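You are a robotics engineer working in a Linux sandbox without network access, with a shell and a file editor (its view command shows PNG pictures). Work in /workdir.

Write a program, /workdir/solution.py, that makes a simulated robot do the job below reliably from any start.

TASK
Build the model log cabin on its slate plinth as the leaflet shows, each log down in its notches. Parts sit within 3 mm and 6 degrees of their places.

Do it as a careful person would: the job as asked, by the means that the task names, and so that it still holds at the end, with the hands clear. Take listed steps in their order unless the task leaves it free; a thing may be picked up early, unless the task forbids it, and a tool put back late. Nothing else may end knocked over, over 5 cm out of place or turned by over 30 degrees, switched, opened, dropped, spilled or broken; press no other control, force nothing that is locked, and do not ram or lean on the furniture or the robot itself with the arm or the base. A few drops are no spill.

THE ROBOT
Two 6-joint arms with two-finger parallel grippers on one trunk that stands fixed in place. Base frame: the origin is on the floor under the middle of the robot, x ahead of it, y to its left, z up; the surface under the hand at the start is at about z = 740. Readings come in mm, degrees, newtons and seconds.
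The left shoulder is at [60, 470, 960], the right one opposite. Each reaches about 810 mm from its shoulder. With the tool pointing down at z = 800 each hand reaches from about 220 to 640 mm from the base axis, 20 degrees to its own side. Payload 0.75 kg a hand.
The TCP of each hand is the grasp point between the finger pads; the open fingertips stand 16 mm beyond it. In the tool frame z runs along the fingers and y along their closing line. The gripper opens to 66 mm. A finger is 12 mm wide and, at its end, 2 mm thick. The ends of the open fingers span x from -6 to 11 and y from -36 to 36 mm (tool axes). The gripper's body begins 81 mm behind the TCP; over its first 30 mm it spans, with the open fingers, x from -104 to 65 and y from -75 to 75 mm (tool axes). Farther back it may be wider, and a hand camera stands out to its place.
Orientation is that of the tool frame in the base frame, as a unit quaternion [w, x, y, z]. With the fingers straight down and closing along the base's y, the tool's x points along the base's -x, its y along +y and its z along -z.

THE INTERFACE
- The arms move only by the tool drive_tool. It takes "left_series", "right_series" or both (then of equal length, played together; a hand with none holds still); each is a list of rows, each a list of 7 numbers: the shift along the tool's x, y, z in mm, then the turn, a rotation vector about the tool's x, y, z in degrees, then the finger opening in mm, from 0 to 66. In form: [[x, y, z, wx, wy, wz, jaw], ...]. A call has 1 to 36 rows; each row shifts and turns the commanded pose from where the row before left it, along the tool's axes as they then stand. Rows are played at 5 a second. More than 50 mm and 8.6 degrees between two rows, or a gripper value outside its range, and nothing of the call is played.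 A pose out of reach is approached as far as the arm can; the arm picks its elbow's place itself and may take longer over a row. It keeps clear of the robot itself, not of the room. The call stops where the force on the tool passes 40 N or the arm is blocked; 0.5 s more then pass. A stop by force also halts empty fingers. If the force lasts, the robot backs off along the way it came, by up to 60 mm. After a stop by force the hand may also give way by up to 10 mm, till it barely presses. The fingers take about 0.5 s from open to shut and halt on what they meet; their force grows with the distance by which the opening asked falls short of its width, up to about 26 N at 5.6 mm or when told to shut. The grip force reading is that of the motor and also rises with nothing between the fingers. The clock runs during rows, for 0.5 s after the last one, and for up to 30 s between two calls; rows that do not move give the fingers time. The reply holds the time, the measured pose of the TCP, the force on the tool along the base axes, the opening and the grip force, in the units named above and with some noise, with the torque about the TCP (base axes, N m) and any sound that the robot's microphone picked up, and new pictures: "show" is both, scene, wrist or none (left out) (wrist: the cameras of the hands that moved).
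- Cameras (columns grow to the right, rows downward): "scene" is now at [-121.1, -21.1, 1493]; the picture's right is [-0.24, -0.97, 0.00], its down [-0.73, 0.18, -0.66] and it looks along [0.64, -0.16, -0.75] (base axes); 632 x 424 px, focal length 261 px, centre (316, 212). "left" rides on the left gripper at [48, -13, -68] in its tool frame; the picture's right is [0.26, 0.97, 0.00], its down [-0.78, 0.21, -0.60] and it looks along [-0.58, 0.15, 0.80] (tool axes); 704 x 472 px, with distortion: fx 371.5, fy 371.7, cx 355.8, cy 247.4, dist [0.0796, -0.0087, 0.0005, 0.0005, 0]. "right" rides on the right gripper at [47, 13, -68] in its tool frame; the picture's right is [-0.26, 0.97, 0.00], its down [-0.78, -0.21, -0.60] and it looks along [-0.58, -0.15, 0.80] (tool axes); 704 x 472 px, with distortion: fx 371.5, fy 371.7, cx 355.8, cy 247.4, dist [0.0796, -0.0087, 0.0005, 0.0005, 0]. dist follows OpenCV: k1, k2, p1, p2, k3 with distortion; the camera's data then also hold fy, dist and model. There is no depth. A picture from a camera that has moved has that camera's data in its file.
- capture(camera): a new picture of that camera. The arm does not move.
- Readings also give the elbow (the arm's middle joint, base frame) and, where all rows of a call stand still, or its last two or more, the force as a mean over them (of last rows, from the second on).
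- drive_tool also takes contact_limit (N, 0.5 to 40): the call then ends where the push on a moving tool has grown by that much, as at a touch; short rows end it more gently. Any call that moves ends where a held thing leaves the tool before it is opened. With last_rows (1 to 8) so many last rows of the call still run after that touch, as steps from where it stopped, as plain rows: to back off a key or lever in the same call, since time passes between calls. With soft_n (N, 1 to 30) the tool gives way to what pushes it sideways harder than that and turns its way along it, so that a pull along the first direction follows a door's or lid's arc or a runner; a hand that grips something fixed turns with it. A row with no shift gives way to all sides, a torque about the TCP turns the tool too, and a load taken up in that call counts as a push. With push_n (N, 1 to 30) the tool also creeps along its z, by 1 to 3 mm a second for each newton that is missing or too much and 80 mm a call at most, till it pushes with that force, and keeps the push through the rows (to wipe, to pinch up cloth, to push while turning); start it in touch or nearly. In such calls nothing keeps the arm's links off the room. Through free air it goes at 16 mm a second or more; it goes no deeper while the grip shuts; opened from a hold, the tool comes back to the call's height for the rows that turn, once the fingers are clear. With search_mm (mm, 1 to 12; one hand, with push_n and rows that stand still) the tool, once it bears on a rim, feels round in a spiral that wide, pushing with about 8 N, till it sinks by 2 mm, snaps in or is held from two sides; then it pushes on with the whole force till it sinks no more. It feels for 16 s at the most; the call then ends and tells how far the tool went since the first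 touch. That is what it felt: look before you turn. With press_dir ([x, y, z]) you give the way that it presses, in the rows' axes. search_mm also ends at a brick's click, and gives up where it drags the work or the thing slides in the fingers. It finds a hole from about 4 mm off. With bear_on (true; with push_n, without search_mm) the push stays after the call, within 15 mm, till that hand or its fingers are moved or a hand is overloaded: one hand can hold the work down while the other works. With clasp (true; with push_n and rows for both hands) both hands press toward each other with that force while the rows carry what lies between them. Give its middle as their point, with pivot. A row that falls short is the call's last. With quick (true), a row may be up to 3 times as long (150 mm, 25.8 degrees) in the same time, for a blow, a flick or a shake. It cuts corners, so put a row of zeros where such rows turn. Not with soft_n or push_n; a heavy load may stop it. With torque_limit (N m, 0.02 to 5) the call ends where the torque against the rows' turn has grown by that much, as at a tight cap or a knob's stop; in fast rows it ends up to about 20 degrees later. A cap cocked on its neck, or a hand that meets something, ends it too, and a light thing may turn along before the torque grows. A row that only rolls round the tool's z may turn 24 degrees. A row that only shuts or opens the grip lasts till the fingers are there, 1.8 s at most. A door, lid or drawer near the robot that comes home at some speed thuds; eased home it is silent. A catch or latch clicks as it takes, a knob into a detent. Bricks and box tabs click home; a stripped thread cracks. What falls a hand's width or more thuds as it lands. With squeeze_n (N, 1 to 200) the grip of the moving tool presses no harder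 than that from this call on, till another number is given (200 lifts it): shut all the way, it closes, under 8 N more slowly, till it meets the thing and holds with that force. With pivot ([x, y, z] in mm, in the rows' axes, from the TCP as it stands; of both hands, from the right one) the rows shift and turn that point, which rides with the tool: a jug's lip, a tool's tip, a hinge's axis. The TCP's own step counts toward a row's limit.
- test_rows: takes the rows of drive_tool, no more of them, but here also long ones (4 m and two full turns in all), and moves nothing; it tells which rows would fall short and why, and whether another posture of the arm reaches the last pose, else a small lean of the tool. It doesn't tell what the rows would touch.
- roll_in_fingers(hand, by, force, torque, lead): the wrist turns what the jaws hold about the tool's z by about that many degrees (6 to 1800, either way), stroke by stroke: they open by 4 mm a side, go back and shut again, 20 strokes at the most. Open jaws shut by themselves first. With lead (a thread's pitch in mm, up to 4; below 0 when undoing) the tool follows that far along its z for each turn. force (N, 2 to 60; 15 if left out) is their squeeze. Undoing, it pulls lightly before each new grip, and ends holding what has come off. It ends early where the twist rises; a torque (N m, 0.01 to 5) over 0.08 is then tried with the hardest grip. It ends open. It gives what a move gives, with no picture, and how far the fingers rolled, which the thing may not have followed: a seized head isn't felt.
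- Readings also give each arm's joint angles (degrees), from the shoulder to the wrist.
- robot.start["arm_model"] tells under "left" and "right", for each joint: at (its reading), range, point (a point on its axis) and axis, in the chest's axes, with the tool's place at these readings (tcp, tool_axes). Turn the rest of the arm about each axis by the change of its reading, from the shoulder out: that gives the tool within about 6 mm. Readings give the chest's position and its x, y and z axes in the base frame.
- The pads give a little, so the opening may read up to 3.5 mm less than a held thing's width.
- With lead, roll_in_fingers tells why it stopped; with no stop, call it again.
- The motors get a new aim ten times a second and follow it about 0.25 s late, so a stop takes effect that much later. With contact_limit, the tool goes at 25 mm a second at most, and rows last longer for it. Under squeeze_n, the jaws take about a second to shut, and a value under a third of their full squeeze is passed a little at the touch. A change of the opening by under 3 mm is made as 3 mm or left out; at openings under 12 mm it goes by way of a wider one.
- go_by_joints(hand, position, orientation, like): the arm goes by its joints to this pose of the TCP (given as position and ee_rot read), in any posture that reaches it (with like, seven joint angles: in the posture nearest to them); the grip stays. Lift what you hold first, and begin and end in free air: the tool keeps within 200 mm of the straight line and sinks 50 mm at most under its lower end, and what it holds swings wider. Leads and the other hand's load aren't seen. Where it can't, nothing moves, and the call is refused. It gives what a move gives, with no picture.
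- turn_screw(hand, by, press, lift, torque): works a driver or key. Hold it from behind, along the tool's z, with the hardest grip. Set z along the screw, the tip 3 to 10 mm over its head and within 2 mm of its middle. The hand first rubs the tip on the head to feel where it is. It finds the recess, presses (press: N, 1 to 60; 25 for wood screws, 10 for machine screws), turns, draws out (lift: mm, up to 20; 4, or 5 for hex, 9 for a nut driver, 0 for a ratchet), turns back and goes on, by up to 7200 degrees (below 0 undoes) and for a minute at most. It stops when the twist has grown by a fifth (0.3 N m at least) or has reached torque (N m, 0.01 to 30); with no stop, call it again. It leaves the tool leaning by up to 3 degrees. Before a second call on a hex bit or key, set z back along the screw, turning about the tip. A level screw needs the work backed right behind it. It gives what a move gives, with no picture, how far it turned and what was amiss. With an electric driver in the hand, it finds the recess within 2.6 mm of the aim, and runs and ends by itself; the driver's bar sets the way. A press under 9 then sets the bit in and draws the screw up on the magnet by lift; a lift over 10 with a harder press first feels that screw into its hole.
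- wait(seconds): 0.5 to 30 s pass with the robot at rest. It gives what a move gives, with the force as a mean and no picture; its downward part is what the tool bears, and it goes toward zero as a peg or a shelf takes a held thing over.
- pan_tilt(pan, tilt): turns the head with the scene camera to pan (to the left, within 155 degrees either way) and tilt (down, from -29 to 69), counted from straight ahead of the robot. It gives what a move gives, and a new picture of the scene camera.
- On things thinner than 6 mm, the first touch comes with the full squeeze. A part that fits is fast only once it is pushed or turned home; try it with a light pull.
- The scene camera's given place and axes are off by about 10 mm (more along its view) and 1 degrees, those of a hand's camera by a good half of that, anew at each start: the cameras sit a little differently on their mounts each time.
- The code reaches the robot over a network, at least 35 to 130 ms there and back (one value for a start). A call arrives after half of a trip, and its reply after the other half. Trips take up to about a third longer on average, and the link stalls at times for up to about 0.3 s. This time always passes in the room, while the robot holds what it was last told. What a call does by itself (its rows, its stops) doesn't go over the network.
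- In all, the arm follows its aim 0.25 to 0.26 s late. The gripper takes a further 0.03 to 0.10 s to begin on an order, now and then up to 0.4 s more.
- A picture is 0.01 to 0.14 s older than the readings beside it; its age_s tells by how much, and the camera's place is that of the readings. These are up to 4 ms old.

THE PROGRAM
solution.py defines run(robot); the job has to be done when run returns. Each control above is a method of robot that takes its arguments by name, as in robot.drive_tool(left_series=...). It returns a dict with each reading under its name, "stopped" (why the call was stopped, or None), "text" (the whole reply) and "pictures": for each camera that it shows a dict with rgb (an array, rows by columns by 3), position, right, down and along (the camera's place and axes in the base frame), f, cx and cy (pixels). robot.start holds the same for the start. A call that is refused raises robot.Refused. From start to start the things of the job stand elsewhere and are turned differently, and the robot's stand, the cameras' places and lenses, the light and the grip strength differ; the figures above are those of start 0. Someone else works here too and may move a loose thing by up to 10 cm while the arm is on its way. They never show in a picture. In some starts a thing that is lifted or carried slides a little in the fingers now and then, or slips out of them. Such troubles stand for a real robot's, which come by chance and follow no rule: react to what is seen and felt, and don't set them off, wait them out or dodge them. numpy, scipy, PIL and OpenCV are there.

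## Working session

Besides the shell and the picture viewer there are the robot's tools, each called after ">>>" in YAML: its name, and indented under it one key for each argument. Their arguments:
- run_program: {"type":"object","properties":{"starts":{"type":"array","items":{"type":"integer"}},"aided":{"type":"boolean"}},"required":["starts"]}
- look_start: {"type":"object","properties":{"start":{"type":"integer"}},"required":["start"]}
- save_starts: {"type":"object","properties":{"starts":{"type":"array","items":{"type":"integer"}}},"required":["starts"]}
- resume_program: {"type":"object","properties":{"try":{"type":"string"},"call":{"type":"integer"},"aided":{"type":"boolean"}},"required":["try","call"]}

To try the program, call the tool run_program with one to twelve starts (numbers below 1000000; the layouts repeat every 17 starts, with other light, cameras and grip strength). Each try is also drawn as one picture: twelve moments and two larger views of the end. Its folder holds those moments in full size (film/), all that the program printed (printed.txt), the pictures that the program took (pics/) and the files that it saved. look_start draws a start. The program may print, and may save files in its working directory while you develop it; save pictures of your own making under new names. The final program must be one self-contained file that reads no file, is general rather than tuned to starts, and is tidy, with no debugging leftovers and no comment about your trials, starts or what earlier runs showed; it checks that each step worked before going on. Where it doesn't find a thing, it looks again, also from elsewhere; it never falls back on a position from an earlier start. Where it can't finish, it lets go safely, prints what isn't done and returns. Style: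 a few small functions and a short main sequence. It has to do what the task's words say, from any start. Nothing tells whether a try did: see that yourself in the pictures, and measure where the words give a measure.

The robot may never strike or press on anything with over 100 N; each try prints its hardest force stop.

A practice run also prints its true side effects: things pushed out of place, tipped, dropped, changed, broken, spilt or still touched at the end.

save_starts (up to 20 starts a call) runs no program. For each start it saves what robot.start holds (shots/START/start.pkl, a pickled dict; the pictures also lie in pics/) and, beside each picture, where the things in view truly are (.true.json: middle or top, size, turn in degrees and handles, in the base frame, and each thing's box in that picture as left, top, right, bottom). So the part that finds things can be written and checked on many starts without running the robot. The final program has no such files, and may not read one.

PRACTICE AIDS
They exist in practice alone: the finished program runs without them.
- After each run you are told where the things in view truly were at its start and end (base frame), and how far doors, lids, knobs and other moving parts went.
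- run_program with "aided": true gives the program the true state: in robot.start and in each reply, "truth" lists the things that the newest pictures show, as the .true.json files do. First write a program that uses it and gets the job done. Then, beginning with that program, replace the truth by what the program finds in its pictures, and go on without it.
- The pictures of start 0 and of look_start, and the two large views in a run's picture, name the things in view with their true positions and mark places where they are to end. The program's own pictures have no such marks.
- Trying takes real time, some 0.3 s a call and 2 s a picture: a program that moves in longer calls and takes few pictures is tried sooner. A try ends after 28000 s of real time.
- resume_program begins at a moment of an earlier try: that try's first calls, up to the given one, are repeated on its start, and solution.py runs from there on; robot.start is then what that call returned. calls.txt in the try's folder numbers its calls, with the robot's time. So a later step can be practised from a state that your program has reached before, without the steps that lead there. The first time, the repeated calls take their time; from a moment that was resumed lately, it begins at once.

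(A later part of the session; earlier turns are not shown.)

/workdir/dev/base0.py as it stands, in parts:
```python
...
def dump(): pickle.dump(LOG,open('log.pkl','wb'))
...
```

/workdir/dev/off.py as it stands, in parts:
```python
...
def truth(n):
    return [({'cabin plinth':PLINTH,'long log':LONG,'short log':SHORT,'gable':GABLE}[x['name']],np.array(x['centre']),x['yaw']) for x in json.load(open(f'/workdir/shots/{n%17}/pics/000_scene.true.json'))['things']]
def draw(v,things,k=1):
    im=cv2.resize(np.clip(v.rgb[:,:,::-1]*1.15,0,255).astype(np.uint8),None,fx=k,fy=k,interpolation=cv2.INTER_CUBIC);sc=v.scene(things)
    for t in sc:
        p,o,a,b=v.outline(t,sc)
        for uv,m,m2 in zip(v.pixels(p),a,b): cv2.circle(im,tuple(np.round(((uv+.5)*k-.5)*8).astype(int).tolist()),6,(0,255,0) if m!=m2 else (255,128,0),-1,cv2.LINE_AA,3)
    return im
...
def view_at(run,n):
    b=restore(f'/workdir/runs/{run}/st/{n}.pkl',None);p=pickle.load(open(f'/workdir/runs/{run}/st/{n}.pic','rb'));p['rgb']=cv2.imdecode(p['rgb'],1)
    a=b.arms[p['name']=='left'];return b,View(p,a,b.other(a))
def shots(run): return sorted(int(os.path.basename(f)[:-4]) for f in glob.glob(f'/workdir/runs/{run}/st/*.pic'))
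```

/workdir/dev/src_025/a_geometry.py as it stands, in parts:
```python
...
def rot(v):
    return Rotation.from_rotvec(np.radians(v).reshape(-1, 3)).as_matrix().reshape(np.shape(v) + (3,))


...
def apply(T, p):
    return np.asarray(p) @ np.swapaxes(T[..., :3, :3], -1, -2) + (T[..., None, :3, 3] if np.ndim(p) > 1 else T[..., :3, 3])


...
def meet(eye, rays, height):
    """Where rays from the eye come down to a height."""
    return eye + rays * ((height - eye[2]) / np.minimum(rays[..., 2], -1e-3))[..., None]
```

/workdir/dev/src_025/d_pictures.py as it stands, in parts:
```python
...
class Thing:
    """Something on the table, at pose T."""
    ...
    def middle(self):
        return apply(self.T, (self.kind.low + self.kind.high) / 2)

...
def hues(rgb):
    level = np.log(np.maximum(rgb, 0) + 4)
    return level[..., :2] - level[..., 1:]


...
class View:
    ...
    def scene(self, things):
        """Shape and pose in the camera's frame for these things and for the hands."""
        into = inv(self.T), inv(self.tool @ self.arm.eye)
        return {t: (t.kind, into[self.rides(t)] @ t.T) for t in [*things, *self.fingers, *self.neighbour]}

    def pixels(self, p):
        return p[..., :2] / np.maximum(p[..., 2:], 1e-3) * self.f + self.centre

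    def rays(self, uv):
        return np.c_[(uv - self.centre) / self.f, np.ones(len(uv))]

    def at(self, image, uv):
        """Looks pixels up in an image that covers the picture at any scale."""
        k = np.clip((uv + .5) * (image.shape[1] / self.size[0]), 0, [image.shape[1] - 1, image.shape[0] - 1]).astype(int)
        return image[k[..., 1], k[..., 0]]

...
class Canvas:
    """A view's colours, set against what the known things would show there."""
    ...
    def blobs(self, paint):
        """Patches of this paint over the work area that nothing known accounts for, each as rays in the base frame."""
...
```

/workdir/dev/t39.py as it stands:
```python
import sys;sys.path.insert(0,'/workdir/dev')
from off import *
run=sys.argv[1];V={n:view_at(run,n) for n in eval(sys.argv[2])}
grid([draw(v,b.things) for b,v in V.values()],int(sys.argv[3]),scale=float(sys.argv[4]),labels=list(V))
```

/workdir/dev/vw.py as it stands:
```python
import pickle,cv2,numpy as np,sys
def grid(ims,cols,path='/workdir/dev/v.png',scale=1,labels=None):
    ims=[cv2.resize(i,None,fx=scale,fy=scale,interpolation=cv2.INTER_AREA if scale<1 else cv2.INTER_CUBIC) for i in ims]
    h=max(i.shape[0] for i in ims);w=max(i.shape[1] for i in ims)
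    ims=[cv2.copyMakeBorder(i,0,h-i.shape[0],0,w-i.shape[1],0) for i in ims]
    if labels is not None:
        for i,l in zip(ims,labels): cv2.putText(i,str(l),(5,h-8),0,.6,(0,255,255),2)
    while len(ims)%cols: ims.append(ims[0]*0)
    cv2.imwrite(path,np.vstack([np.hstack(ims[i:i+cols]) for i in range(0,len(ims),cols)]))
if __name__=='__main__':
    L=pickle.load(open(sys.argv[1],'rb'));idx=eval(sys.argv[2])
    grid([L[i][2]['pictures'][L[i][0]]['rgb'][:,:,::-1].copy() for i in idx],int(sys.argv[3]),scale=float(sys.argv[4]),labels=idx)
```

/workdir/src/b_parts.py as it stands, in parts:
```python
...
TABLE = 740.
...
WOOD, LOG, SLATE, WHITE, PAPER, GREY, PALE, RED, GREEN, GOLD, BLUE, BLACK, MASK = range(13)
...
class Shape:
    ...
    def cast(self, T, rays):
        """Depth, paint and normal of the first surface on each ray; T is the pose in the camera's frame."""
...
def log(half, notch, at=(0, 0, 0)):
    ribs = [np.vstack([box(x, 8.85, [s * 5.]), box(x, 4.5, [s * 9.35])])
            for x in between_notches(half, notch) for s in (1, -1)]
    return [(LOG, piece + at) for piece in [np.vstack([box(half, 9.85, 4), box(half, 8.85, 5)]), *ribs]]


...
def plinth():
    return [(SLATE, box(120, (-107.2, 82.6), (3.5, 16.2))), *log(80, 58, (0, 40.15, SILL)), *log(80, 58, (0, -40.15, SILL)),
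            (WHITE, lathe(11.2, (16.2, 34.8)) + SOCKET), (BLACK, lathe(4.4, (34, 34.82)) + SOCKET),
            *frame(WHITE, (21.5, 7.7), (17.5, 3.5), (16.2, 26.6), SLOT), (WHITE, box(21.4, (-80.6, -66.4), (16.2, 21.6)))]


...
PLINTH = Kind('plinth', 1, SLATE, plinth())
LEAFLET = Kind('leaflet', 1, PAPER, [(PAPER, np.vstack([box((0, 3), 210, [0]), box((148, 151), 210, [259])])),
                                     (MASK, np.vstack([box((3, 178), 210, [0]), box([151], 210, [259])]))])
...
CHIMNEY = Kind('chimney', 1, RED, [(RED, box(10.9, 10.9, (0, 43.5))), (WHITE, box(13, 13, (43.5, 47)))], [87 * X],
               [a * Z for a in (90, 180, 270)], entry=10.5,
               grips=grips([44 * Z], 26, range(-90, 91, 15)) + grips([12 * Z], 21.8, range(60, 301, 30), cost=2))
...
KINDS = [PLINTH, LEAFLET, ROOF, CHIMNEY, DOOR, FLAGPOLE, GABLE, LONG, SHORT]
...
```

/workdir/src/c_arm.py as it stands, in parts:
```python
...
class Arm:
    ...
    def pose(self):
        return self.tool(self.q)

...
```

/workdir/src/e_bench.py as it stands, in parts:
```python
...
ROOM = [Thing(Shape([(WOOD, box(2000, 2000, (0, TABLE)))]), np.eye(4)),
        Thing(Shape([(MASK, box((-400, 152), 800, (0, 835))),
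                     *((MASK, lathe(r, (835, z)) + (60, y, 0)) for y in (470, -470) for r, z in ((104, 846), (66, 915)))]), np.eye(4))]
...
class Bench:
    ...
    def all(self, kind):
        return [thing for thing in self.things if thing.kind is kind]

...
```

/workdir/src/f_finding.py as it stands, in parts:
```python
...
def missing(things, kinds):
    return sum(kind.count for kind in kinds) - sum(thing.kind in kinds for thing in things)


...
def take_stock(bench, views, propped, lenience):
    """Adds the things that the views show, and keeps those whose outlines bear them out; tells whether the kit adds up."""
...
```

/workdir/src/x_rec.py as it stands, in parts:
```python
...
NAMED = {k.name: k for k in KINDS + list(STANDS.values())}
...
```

```bash
cd /workdir/dev; OMP_NUM_THREADS=1 python t39.py 027_start23 "[184,188,318,342]" 2 1; grep -nE "^survey" ../runs/027_start23/out.txt | head -3 | cut -c200-; sed -n '79,92p' ../runs/027_start23/out.txt | cut -c1-200
```

```text
 log 0.66 | gable 0.60 | short log 0.77 | short log 0.69 | short log 0.75 | short log 0.70 | short log 0.82
0.81 | short log 0.77 | short log 0.77 | short log 0.69 | short log 0.69 | short log 0.75 | short log 0.73
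0.81 | short log 0.77 | short log 0.77 | short log 0.69 | short log 0.69 | short log 0.75 | short log 0.73
  explain | door 57/80 0.00 [271. -64. 712.] [-0.09 -0.27  0.96] | door 57/69 0.00 [274. -10. 740.] [ 0.03  0.2  -0.98]
  explain | door 331/390 0.06 [ 360. -606.  834.] [-0.27  0.88  0.4 ]
  explain
  explain | door 411/462 0.01 [ 427. -615.  752.] [0.14 0.68 0.72] | door 385/433 0.01 [ 423. -612.  762.] [0.14 0.96 0.23]
  explain | door 453/493 0.01 [ 440. -620.  763.] [ 0.25 -0.58  0.77] | door 444/483 0.02 [ 437. -621.  761.] [0.13 0.97 0.2 ]
  explain | door 36/67 0.01 [ 254. -161.  716.] [-0.18  0.05  0.98] | door 17/45 0.01 [ 259. -170.  705.] [-0.3   0.11  0.95]
  explain | door 113/146 0.00 [ 261. -245.  766.] [0.12 0.39 0.91] | door 115/137 0.00 [ 275. -245.  753.] [-0.69  0.63 -0.35]
  explain | door 417/472 0.03 [ 452. -625.  762.] [-0.04 -0.95  0.32] | door 459/507 0.01 [ 435. -616.  761.] [0.15 0.95 0.28]
  explain | door 97/123 0.01 [329.  82. 876.] [-0.08 -0.24  0.97] | door 117/148 0.04 [319.  95. 857.] [0.31 0.83 0.47]
  explain | door 45/48 0.13 [279.  61. 857.] [ 0.41 -0.38  0.83]
  explain | door 109/121 0.04 [329.  99. 865.] [ 0.13 -0.27  0.95] | door 93/119 0.02 [313.  98. 849.] [0.07 0.85 0.53]
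  explain | door 218/209 0.03 [278.  28. 915.] [-0.54  0.61  0.58]
  explain | door 203/225 0.07 [ 440. -466.  859.] [-0.25 -0.06  0.97] | door 114/149 0.04 [ 493. -420.  784.] [-0.35  0.75 -0.56]
  explain | door 178/173 0.02 [ 511. -428.  752.] [-0.69  0.72 -0.08]
```

View /workdir/dev/v.png

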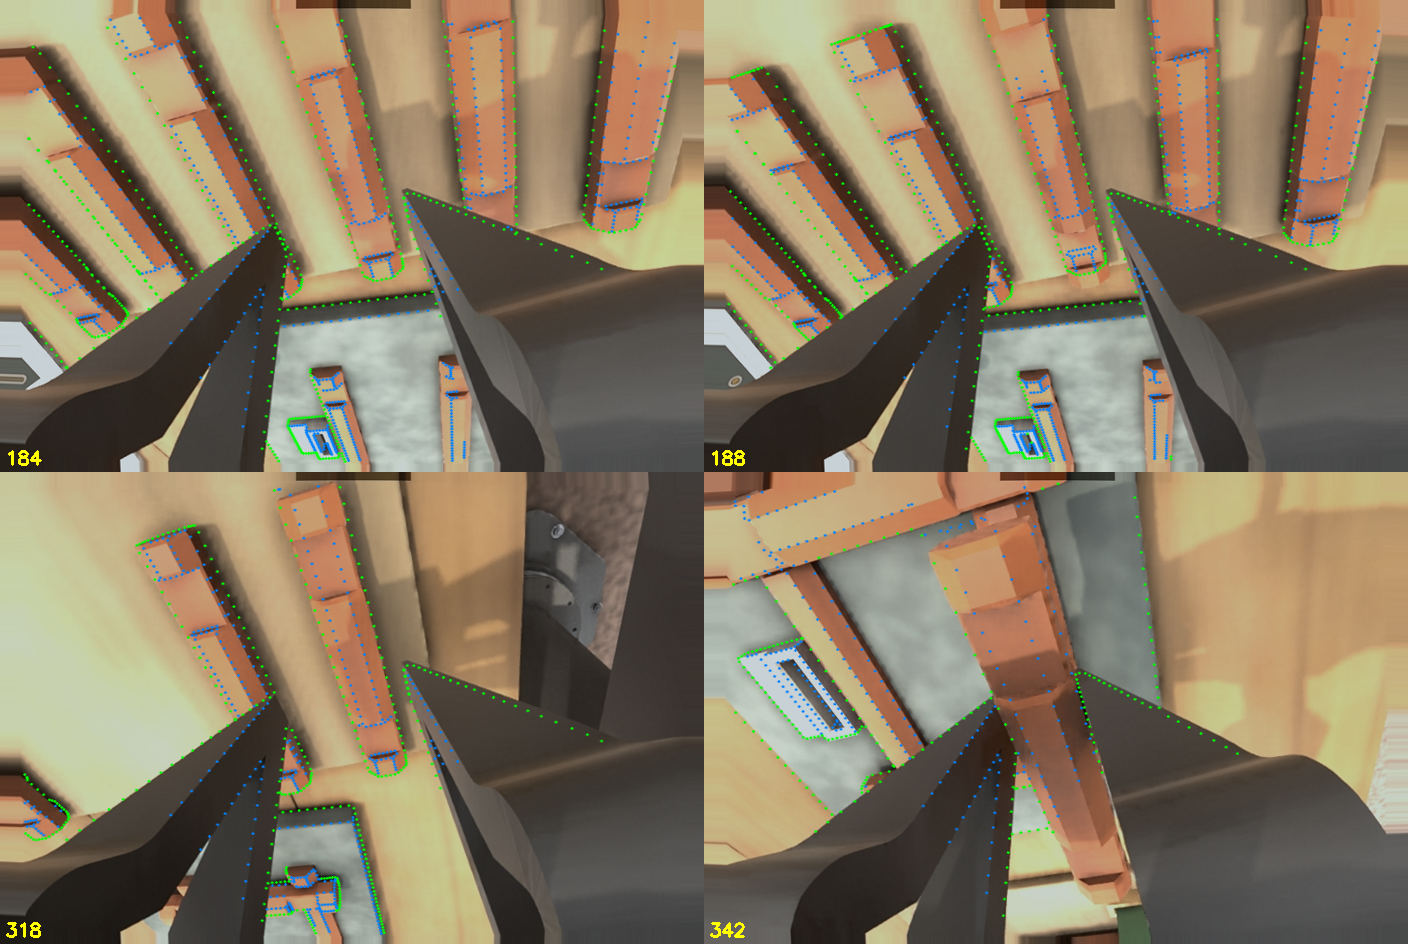

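```bash
cd /workdir/runs/027_start29; grep -nE "explain.*chimney|^survey" out.txt | head -12 | cut -c1-170; echo ...; grep -nE "explain.*chimney|^survey" out.txt | tail -8 | cut -c1-170; cd ../027_start32; grep -B24 "TROUBLE" out.txt | grep -vE "slack" | head -22 | cut -c1-170;  grep -B27 "TROUBLE" out.txt | grep -E "plan|seen|sides|gap" | cut -c1-170
```

```text
54:survey leaflet 0.76 | roof 0.74 | door 0.70 | flagpole 0.71 | long log 0.80 | long log 0.79 | long log 0.78 | long log 0.76 | short log 0.80 | long log 0.76 | long log
70:survey leaflet 0.77 | roof 0.74 | door 0.70 | flagpole 0.71 | long log 0.79 | long log 0.79 | long log 0.78 | long log 0.76 | long log 0.75 | long log 0.79 | gable 0.6
74:  explain | chimney 93/6 0.17 [ 246. -855.  757.] [ 0.62 -0.27  0.74]
79:survey leaflet 0.77 | roof 0.74 | door 0.70 | flagpole 0.71 | long log 0.79 | long log 0.80 | long log 0.78 | long log 0.76 | long log 0.75 | long log 0.78 | gable 0.6
88:survey leaflet 0.76 | roof 0.74 | door 0.69 | flagpole 0.71 | long log 0.79 | long log 0.79 | long log 0.78 | long log 0.77 | long log 0.75 | long log 0.77 | gable 0.6
97:survey leaflet 0.76 | roof 0.74 | door 0.69 | flagpole 0.71 | long log 0.79 | long log 0.79 | long log 0.78 | long log 0.77 | long log 0.75 | long log 0.77 | gable 0.6
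106:survey leaflet 0.76 | roof 0.74 | door 0.69 | flagpole 0.71 | long log 0.79 | long log 0.79 | long log 0.78 | long log 0.77 | long log 0.75 | long log 0.77 | gable 0.
121:survey leaflet 0.76 | roof 0.73 | door 0.70 | flagpole 0.72 | long log 0.79 | long log 0.79 | long log 0.78 | long log 0.77 | long log 0.75 | long log 0.76 | gable 0.
136:survey leaflet 0.76 | roof 0.73 | door 0.70 | flagpole 0.72 | long log 0.79 | long log 0.79 | long log 0.78 | long log 0.77 | long log 0.75 | long log 0.76 | gable 0.
151:survey leaflet 0.76 | roof 0.73 | door 0.70 | flagpole 0.71 | long log 0.79 | long log 0.79 | long log 0.78 | long log 0.78 | long log 0.75 | long log 0.76 | gable 0.
166:survey leaflet 0.75 | roof 0.73 | door 0.70 | flagpole 0.71 | long log 0.79 | long log 0.79 | long log 0.78 | long log 0.77 | long log 0.75 | long log 0.77 | gable 0.
181:survey leaflet 0.76 | roof 0.73 | door 0.70 | flagpole 0.71 | long log 0.79 | long log 0.79 | long log 0.78 | long log 0.77 | long log 0.75 | long log 0.77 | gable 0.
...
2083:survey leaflet 0.80 | flagpole 0.69
2098:survey leaflet 0.80 | flagpole 0.68
2105:  explain | chimney 138/8 0.09 [ 279. -515.  875.] [-0.86 -0.31  0.41] | chimney 136/5 0.09 [ 280. -513.  877.] [-0.22  0.88  0.41]
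2106:  explain | chimney 137/5 0.10 [ 284. -510.  877.] [-0.27  0.87  0.4 ]
2113:survey leaflet 0.80 | flagpole 0.69
2128:survey leaflet 0.79 | flagpole 0.69
2143:survey leaflet 0.79 | flagpole 0.69
2158:survey leaflet 0.79 | flagpole 0.69
    creep 8.0 -> 0.0 owed 0.0 [ 0.99  0.79  0.86  0.28 -0.21  0.43]
    creep 0.0 -> -0.5 owed 0.0 [ 0.26  0.62  0.33  0.45 -0.14  0.39]
    creep 6.8 -> 14.0 owed 0.0 [-0.81 -0.76 -0.74  0.56 -0.1  -0.  ]
    creep 4.9 -> 8.1 owed 0.0 [ 0.92 -0.39  0.51  0.6  -0.25 -0.  ]
    creep 3.0 -> 7.1 owed 2.0 [-0.14  0.92  0.15  0.72 -0.23  0.14]
    creep 3.0 -> 6.4 owed 4.3 [-1.85  2.12 -0.68  0.76  0.13  0.26]
    creep 3.0 -> 5.1 owed 6.0 [-3.51  2.17 -1.77  0.1   0.53  0.61]
    creep 3.0 -> 4.7 owed 8.6 [-3.81  2.09 -1.98  0.05  0.56  0.22]
  gap 35.5 19.7
    creep 3.7 -> 10.4 owed 3.5 [ 1.31 -6.67 -0.83 -0.28 -0.48 -0.64]
    creep 3.6 -> 7.4 owed 0.0 [ 1.95 -2.54  0.67 -0.23 -0.46 -0.3 ]
    creep 3.0 -> 5.7 owed 1.3 [ 1.04 -0.37  0.61 -0.24  0.06  0.21]
    creep 3.0 -> 1.2 owed 0.0 [-1.54  0.39 -0.95 -0.11  0.29  0.16]
    creep 1.2 -> 0.1 owed 0.0 [-1.32  1.29 -0.56 -0.05  0.38  0.19]
    creep 30.0 -> 17.0 owed 0.0 [-4.79  3.32 -2.39  0.35  0.84  0.29]
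    creep 17.0 -> 1.4 owed 0.0 [-1.17  0.05 -0.78  0.32  0.31 -0.2 ]
TROUBLE the fingers missed the long log call 821 
--
    creep 12.8 -> 26.1 owed 0.0 [-0.12  0.89  0.38  0.33 -0.82  0.38]
    creep 9.1 -> 18.7 owed 0.0 [-0.45 -0.02 -0.23  0.4  -0.63  0.52]
    creep 8.0 -> 9.6 owed 0.0 [ 1.74 -0.4   0.66 -0.21 -0.64  0.3 ]
    creep 8.0 -> 0.6 owed 0.0 [ 1.05  0.08  0.56  0.21 -0.6   0.26]
  gap 35.5 19.7
  seen 0.75 [ 0.6   1.29  1.17  1.38 -1.48 -0.11] call 1413
  gap 35.5 19.7
plan left long log [565.16 180.38 757.77] cost 12.5 grip 75 jaw 36 [-40.46  67.55  50.39  35.85  67.21  -0.77] [ 0.39  0.39 -0.84] cant 0
  sides long log [0.75 0.63 0.76 0.75] [-4.54 -3.56 -2.44 -2.67] [ 0.98  0.56 -0.11 -0.8 ] 0
  seen 0.75 [-0.01  0.04  0.7   0.59 -1.14 -0.21] call 1631
  gap 35.5 19.7
plan left long log [565.65 180.29 757.15] cost 12.4 grip 75 jaw 36 [-40.38  67.41  50.83  35.95  66.52  -0.97] [ 0.39  0.38 -0.84] cant 0
  sides long log [0.76 0.62 0.75 0.76] [-4.57 -3.59 -2.42 -2.71] [ 0.98  0.58 -0.1  -0.81] 0
  seen 0.76 [-0.52 -0.04  1.58  1.48 -1.64 -0.16] call 1764
  gap 35.5 19.7
  sides long log [0.75 0.64 0.75 0.74] [-4.37 -3.58 -2.45 -2.74] [ 0.98  0.57 -0.11 -0.81] 0
  seen 0.75 [-0.07 -1.12  1.2   1.82 -0.92  0.43] call 1898
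  gap 35.5 19.7
```

```bash
cd /workdir/dev; cat > t48.py <<'E'
import sys;sys.path.insert(0,'/workdir/dev')
from off import *
ims=[]
run='027_start32';b,v=view_at(run,1631);ims.append(draw(v,b.things))
def nearest(run,p,lo,hi,k):
    V=[(n,*view_at(run,n)) for n in shots(run) if lo<n<hi]
    def sc(v):
        q=apply(inv(v.T),p);uv=v.pixels(q);return norm(q)+1e3*(not(60<uv[0]<640 and 30<uv[1]<230))
    return sorted(V,key=lambda x:sc(x[2]))[:k]
n,b2,v=nearest(run,[565,170,757],1440,1631,1)[0];ims.append(draw(v,b.things))
for n,b,v in nearest('027_start29',[484,-102,773],0,70,2): ims.append(draw(v,[]));print(n,v.arm.balance);uv=v.pixels(apply(inv(v.T),[484,-102,773]));print(uv)
grid(ims,2,scale=1)
E
OMP_NUM_THREADS=1 python t48.py
```

```text
51 [0.83 0.87 0.93]
[368.98 189.05]
8 [0.82 0.85 0.92]
[275.14 229.67]
```

View /workdir/dev/v.png

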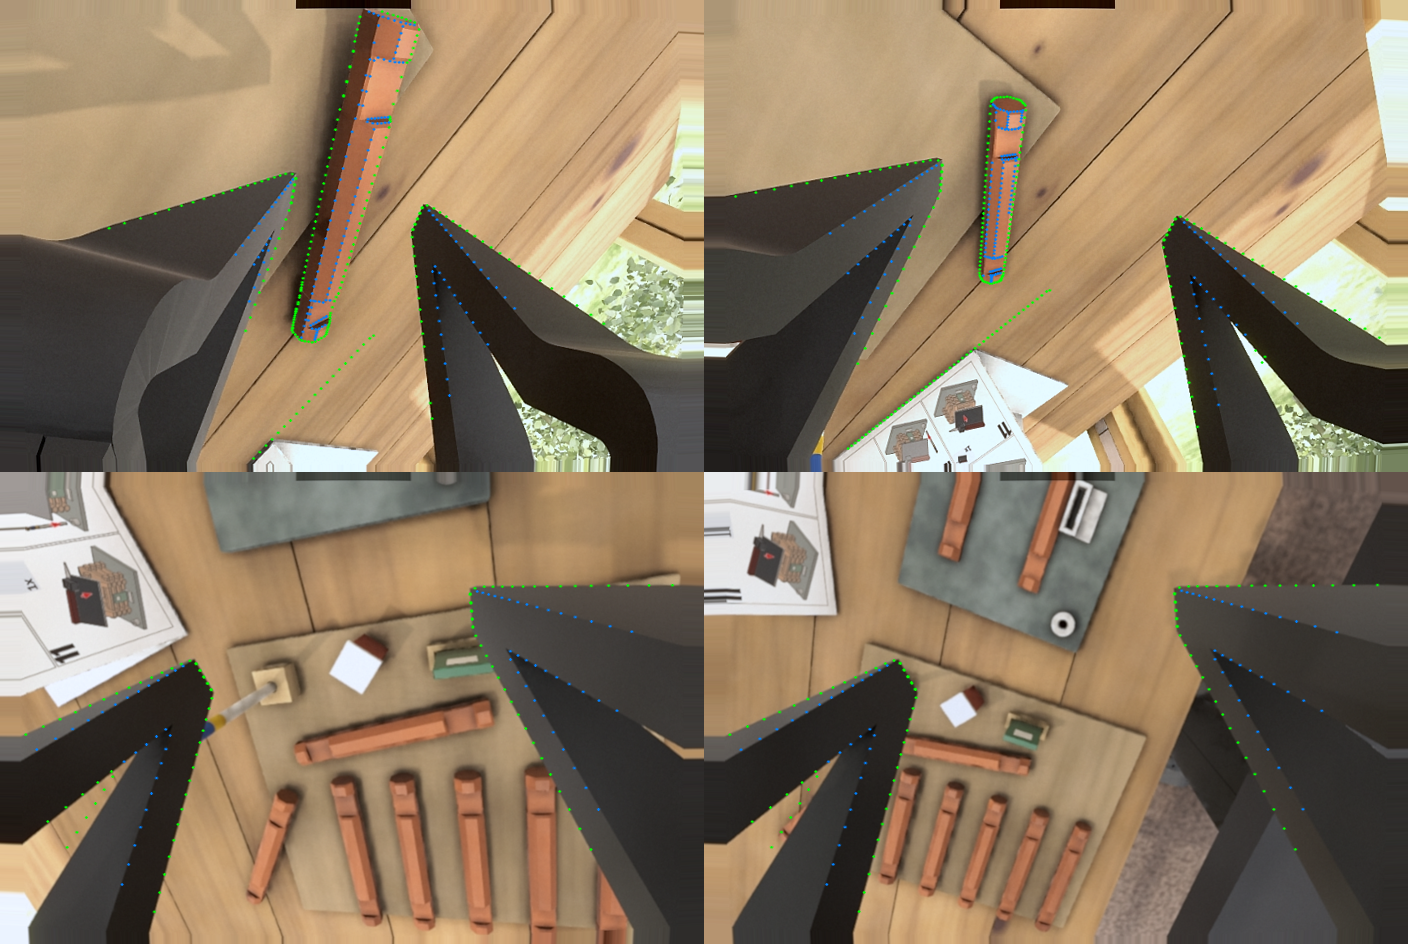

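```bash
cd /workdir/dev; cat > sv.py <<'E'
"""first-survey data of recorded runs"""
import sys;sys.path.insert(0,'/workdir/dev')
from off import *
def runs():
    R={}
    for d in sorted(glob.glob('/workdir/runs/0*_start*')):
        r=os.path.basename(d)
        if r[:3]>='024' and len(shots(r))>26: R[int(r.split('start')[1])]=r
    return dict(sorted(R.items()))
def load(run):
    N=shots(run);B=[]
    for n in N[:45]:
        B.append(view_at(run,n))
        if sum(bool(b.things) for b,v in B)>=16: break
    k=next(i for i,(b,v) in enumerate(B) if b.things);b=B[k][0];V=[v for _,v in B[k-8:]]
    for v in V:
        v.arm=b.arms[v.arm.name=='left']
    return b,V
def true_logs(run,b):
    T=truth(int(run.split('start')[1]));p,yaw=next((c,y) for k,c,y in T if k is PLINTH)
    M=b.plinth.T@inv(pose([*p[:2],TABLE],rot(yaw*Z))@pose(12.3*Y))
    return [(k,apply(M,c)) for k,c,y in T if k is not PLINTH]
def judge(run,b):
    T=true_logs(run,b);bad=[]
    for k,c in T:
        d=min([norm(t.middle-c) for t in b.all(k)]or[999])
        if d>9: bad.append('%s@%d,%d off %d'%(k.name,c[0],c[1],d))
    return bad+['no '+k.name for k in KINDS if missing(b.things,[k])]
def one(run):
    b,V=load(run);log=[];S.P=lambda *a:log.append(' '.join(map(str,a)));t=time.time();S.RANDOM=np.random.default_rng(int(os.environ.get('SEED',0)))
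    for i,p in enumerate((False,False,True)):
        if take_stock(b,V,p,0): break
    open(f'/tmp/sv_{run}.txt','w').write('\n'.join(log));pickle.dump(([(t.kind.name,t.T) for t in b.things],[a.error for a in b.arms],[v.error for v in V]),open(f'/workdir/dev/svs/{run}.pkl','wb'))
    L=b.all(LEAFLET);return '%s L%d passes %d %.0fs leaflet %s %s'%(run,int(run.split('start')[1])%17,i+1,time.time()-t,L and (L[0].T[:2,3]-b.plinth.middle[:2]).round(),judge(run,b))
def solved(run):
    b,V=load(run);th,ae,ve=pickle.load(open(f'/workdir/dev/svs/{run}.pkl','rb'));b.things=[Thing(NAMED[n],T) for n,T in th]
    for o,e in zip(b.arms+V,ae+ve): o.error=e
    return b,V
if __name__=='__main__':
    from multiprocessing import Pool
    os.makedirs('svs',exist_ok=True);R=runs();R=[R[int(s)] for s in sys.argv[1:]] or list(R.values())
    with Pool(2) as p:
        for l in p.imap(one,R): print(l,flush=True)
E
export OMP_NUM_THREADS=1 OPENBLAS_NUM_THREADS=1; timeout 570 python sv.py
```

```text
024_start8 L8 passes 1 33s leaflet [147.  17.] []
024_start13 L13 passes 2 49s leaflet [143. -49.] []
027_start17 L0 passes 1 31s leaflet [179.  48.] []
027_start18 L1 passes 3 54s leaflet [217.   1.] []
027_start19 L2 passes 2 36s leaflet [230. -23.] []
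027_start20 L3 passes 2 37s leaflet [201.   0.] []
025_start21 L4 passes 2 50s leaflet [180. -33.] []
025_start22 L5 passes 1 32s leaflet [181.  39.] []
027_start23 L6 passes 3 129s leaflet [227. -16.] ['short log@280,-356 off 51', 'long log@381,265 off 51', 'short log@488,-349 off 51', 'no door', 'no short log']
025_start24 L7 passes 1 34s leaflet [215. -12.] []
027_start25 L8 passes 2 50s leaflet [147.  15.] []
025_start26 L9 passes 1 34s leaflet [178.  55.] []
025_start28 L11 passes 2 49s leaflet [223. -18.] []
027_start29 L12 passes 3 87s leaflet [214. -41.] ['no chimney']
027_start30 L13 passes 2 50s leaflet [142. -49.] []
025_start31 L14 passes 1 36s leaflet [218. -14.] []
027_start32 L15 passes 3 111s leaflet [259. -27.] ['no chimney']
```

```bash
cd /workdir/dev; cat > t49.py <<'E'
from sv import *
names='WOOD LOG SLATE WHITE PAPER GREY PALE RED GREEN GOLD BLUE'.split()
def stats(run):
    b,V=solved(run);D={}
    for v in V:
        uv=np.dstack(np.meshgrid(np.arange(0,704,2.),np.arange(0,472,2.)));rays=v.rays(uv.reshape(-1,2));sc=v.scene(b.things);d,p,_=cast(sc.values(),rays);p=p.reshape(uv.shape[:2]).astype(np.uint8)
        for t in b.all(CHIMNEY):
            d2,p2,_=cast([sc[t]],rays);p.ravel()[(d2==d)&(p2==RED)]=20
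        w=meet(v.T[:3,3],rays@v.T[:3,:3].T,TABLE);p.ravel()[(p.ravel()==WOOD)&((w[:,0]<200)|(w[:,0]>560)|(abs(w[:,1]-b.plinth.T[1,3])>500))]=30
        ok=(cv2.erode(p,np.ones((5,5)))==cv2.dilate(p,np.ones((5,5))))&v.at(v.valid,uv);rgb=v.at(cv2.GaussianBlur(v.rgb,(0,0),1),uv);like=v.at(v.likeness,uv)
        for m in np.unique(p): D.setdefault((v.arm.name,m),[]).append(np.c_[rgb[ok&(p==m)],like[ok&(p==m)]])
    D={k:np.vstack(x) for k,x in D.items()};pickle.dump(D,open(f'svs/{run}.col','wb'));out=[]
    for a in b.arms:
        s='%s %s %.2f'%(run[-2:],a.name[0],a.balance[0])
        for m in (WOOD,LOG,SLATE,RED,20,GREEN):
            x=D.get((a.name,m),[])
            if len(x)<15: s+=' |'+' '*18;continue
            h=hues(x[:,:3]);s+=' | %3.0f %3.0f %3d %3d%%'%(*100*np.median(h,0),np.median(x[:,:3].max(1)),100*np.mean(x[:,3].astype(int)>>(RED if m==20 else m)&1))+' '
        out.append(s)
    return '\n'.join(out)
from multiprocessing import Pool
print(' '*12+'WOOD                LOG                 SLATE               RED bar             RED chimney         GREEN')
with Pool(2) as p:
    for l in p.imap(stats,runs().values()): print(l)
E
export OMP_NUM_THREADS=1 OPENBLAS_NUM_THREADS=1; timeout 570 python t49.py
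```

```text
            WOOD                LOG                 SLATE               RED bar             RED chimney         GREEN
t8 r 0.87 |  21  30 147  99%  |  45  32 154 100%  |  -6   4 111 100%  |  62   9 152 100%  |  68  22 107 100%  | -18  29  67 100% 
t8 l 0.95 |  21  27 147  99%  |  45  31 163 100%  |  -6   4 115 100%  |  71  11 100 100%  |  66  19 120 100%  | -24  30  76  98% 
13 r 1.07 |  21  30 159  99%  |  45  32 165 100%  |  -7   4 114  95%  |  61   9 190 100%  |  62  21 232 100%  | -25  29  74 100% 
13 l 0.87 |  21  28 143  99%  |  44  32 166 100%  |  -6   5 103 100%  |  70  12  76 100%  |  63  20 178 100%  | -25  29  70 100% 
17 r 1.00 |  21  31 155  99%  |  45  32 167 100%  |  -7   4 119  99%  |  64  10 177 100%  |  65  20 111 100%  | -27  26  88 100% 
17 l 0.96 |  18  26 144  99%  |  45  31 153 100%  |  -6   4 110 100%  |  74  13  87 100%  |  65  18 100 100%  | -28  29  70 100% 
18 r 0.97 |  21  30 147  99%  |  45  31 157 100%  |  -6   4 112 100%  |  64   9 145 100%  |  67  21 111 100%  | -28  26  88  99% 
18 l 0.91 |  21  28 142  99%  |  44  31 162  99%  |  -6   4 108 100%  |  72  11  89 100%  |  61  17 138 100%  | -28  28  68 100% 
19 r 0.97 |  21  30 147  93%  |  45  32 159  99%  |  -7   4 110 100%  |  65   9 159 100%  |  68  23  91 100%  | -17  30  63 100% 
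19 l 0.90 |  17  25 146  91%  |  44  31 168 100%  |  -7   4 110 100%  |  72  13  86 100%  |  63  19 114 100%  | -24  29  74 100% 
20 r 0.79 |  21  31 152  99%  |  44  32 157  99%  |  -6   4 115  99%  |  64  10 131 100%  |  61  20 195 100%  | -18  26  80  98% 
20 l 0.85 |  16  26 151  99%  |  44  32 166  99%  |  -6   4 114 100%  |  70  13  85 100%  |  60  22 207 100%  | -22  30  73  99% 
21 r 0.85 |  22  31 146  99%  |  45  33 157 100%  |  -5   4 115 100%  |  58   9 165 100%  |  65  21 129 100%  | -23  30  56 100% 
21 l 0.87 |  18  27 141  99%  |  44  31 152 100%  |  -5   4 109 100%  |  72  12  73 100%  |  67  22 110 100%  | -22  30  63 100% 
22 r 0.93 |  22  31 157  99%  |  45  33 173 100%  |  -6   4 118  99%  |  64   9 169 100%  |  70  25 111 100%  | -18  26  82 100% 
22 l 0.89 |  20  28 150 100%  |  46  33 165 100%  |  -6   4 114 100%  |  72  11  85 100%  |  67  23 100 100%  | -19  26  92  97% 
23 r 0.68 |  13  31 173  90%  |  32  32 173  53%  |  -6   5 148  76%  |  50  10 173 100%  |  63  21 131 100%  |                  
23 l 0.85 |  18  27 149  97%  |  44  32 161  99%  |  -5   5 120 100%  |  71  11 100 100%  |  65  21 123 100%  |                  
24 r 1.00 |  21  30 150 100%  |  46  32 159 100%  |  -7   4 110  99%  |  67   9 153 100%  |  66  21 124 100%  | -23  25  87 100% 
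24 l 1.02 |  17  27 147  99%  |  45  32 162  99%  |  -7   4 111 100%  |  76  12  96 100%  |  67  21 122 100%  | -26  30  68 100% 
25 r 0.94 |  18  27 156  99%  |  45  32 167 100%  |  -7   4 118  99%  |  67  10 133 100%  |  67  23 137 100%  | -19  27  82 100% 
25 l 0.81 |  18  27 154 100%  |  44  32 168 100%  |  -6   5 120  99%  |  70  12 100 100%  |  65  20 130 100%  | -28  30  74 100% 
26 r 0.87 |  22  32 155 100%  |  45  32 162 100%  |  -6   4 115 100%  |  63   9 166 100%  |  68  23 129 100%  | -21  30  70 100% 
26 l 0.92 |  21  30 142  99%  |  45  32 163  99%  |  -6   4 102 100%  |  73  12  80 100%  |  66  21 135 100%  | -25  31  70 100% 
28 r 0.84 |  22  32 154 100%  |  45  32 162 100%  |  -6   4 115  99%  |  64   9 144 100%  |  61  20 115 100%  | -20  29  70 100% 
28 l 0.87 |  18  27 143 100%  |  45  32 152 100%  |  -6   4 107  99%  |  73  13  94 100%  |  66  22 118 100%  | -24  29  72  99% 
29 r 0.83 |  21  29 143  90%  |  44  32 153  99%  |  -5   4 113 100%  |  61  10 157 100%  |                   | -21  30  75 100% 
29 l 0.77 |  21  28 140  91%  |  44  32 143 100%  |  -5   5 108 100%  |  73  13  88 100%  |                   | -21  30  66 100% 
30 r 1.10 |  22  31 157  99%  |  46  32 164 100%  |  -7   4 115  97%  |  64   9 169 100%  |  64  22 219 100%  | -19  30  69 100% 
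30 l 0.89 |  21  28 144 100%  |  45  32 163 100%  |  -7   4 104 100%  |  68  10  69 100%  |  63  21 190 100%  | -24  30  74 100% 
31 r 0.84 |  22  31 145  99%  |  44  32 153 100%  |  -6   4 110  99%  |  62  10 153 100%  |  64  20 123 100%  | -28  29  66 100% 
31 l 0.93 |  16  26 146  99%  |  43  31 162 100%  |  -6   4 118 100%  |                   |  62  18 118 100%  | -29  28  72 100% 
32 r 0.97 |  21  30 151  99%  |  45  33 161  99%  |  -5   4 119 100%  |  62  10 161 100%  |                   | -27  28  70 100% 
32 l 0.79 |  17  26 151  99%  |  43  32 162  99%  |  -5   5 119 100%  |  73  14  81 100%  |                   | -30  28  70 100% 
```

```bash
cd /workdir/dev; cat > t50.py <<'E'
from sv import *
ims=[]
for run,p in (('027_start29',[484,-102,773]),('027_start32',None)):
    b,V=solved(run);C=[Canvas(v,b.things+ROOM[1:]) for v in V]
    Pt=[(len(r),i,meet(c.eye,r.mean(0),TABLE+25)) for i,c in enumerate(C) for r in c.blobs(RED)]
    Pt.sort(key=lambda p:-p[0]);print(run,len(Pt),' '.join('%d:v%d(%d,%d)'%(n,i,*p[:2]) for n,i,p in Pt[:30]))
    for n,i,p in Pt[:2]:
        v=V[i];im=draw(v,b.all(LEAFLET));m=cv2.resize((v.likeness>>RED&1).astype(np.uint8),None,fx=2,fy=2,interpolation=0)>0;im[m]=(255,0,255);ims.append(im)
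b,V=solved('027_start23');R=[v for v in V if v.arm.name=='right']
for v in (R[0],R[5]): ims.append(np.clip(v.rgb/v.arm.balance,0,255).astype(np.uint8)[:,:,::-1])
grid(ims,2,scale=.9)
E
OMP_NUM_THREADS=1 python t50.py
```

```text
027_start29 18 55:v5(483,-106) 48:v19(488,-107) 44:v20(488,-101) 40:v10(250,-813) 32:v4(492,-106) 30:v17(481,-98) 25:v1(488,-106) 23:v0(484,-107) 18:v7(483,-95) 18:v18(480,-110) 17:v8(438,-840) 14:v23(442,-841) 12:v2(484,-113) 1:v3(445,-814) 1:v6(429,-508) 1:v6(482,-93) 1:v7(501,-103) 1:v7(498,-99)
027_start32 30 57:v18(435,-12) 48:v20(443,-5) 39:v14(434,4) 33:v5(438,-10) 32:v4(443,-8) 29:v15(331,310) 27:v3(435,-9) 24:v1(443,-11) 23:v0(438,-10) 18:v7(189,-540) 11:v23(392,-723) 5:v18(514,466) 3:v12(205,-499) 2:v1(332,279) 2:v4(529,57) 1:v0(470,-455) 1:v2(456,-19) 1:v3(448,3) 1:v4(279,-471) 1:v4(554,139) 1:v7(439,-22) 1:v10(326,-605) 1:v10(329,-616) 1:v16(802,379) 1:v16(802,368) 1:v18(453,-14) 1:v18(450,-16) 1:v18(370,239) 1:v20(431,123) 1:v22(525,-382)
```

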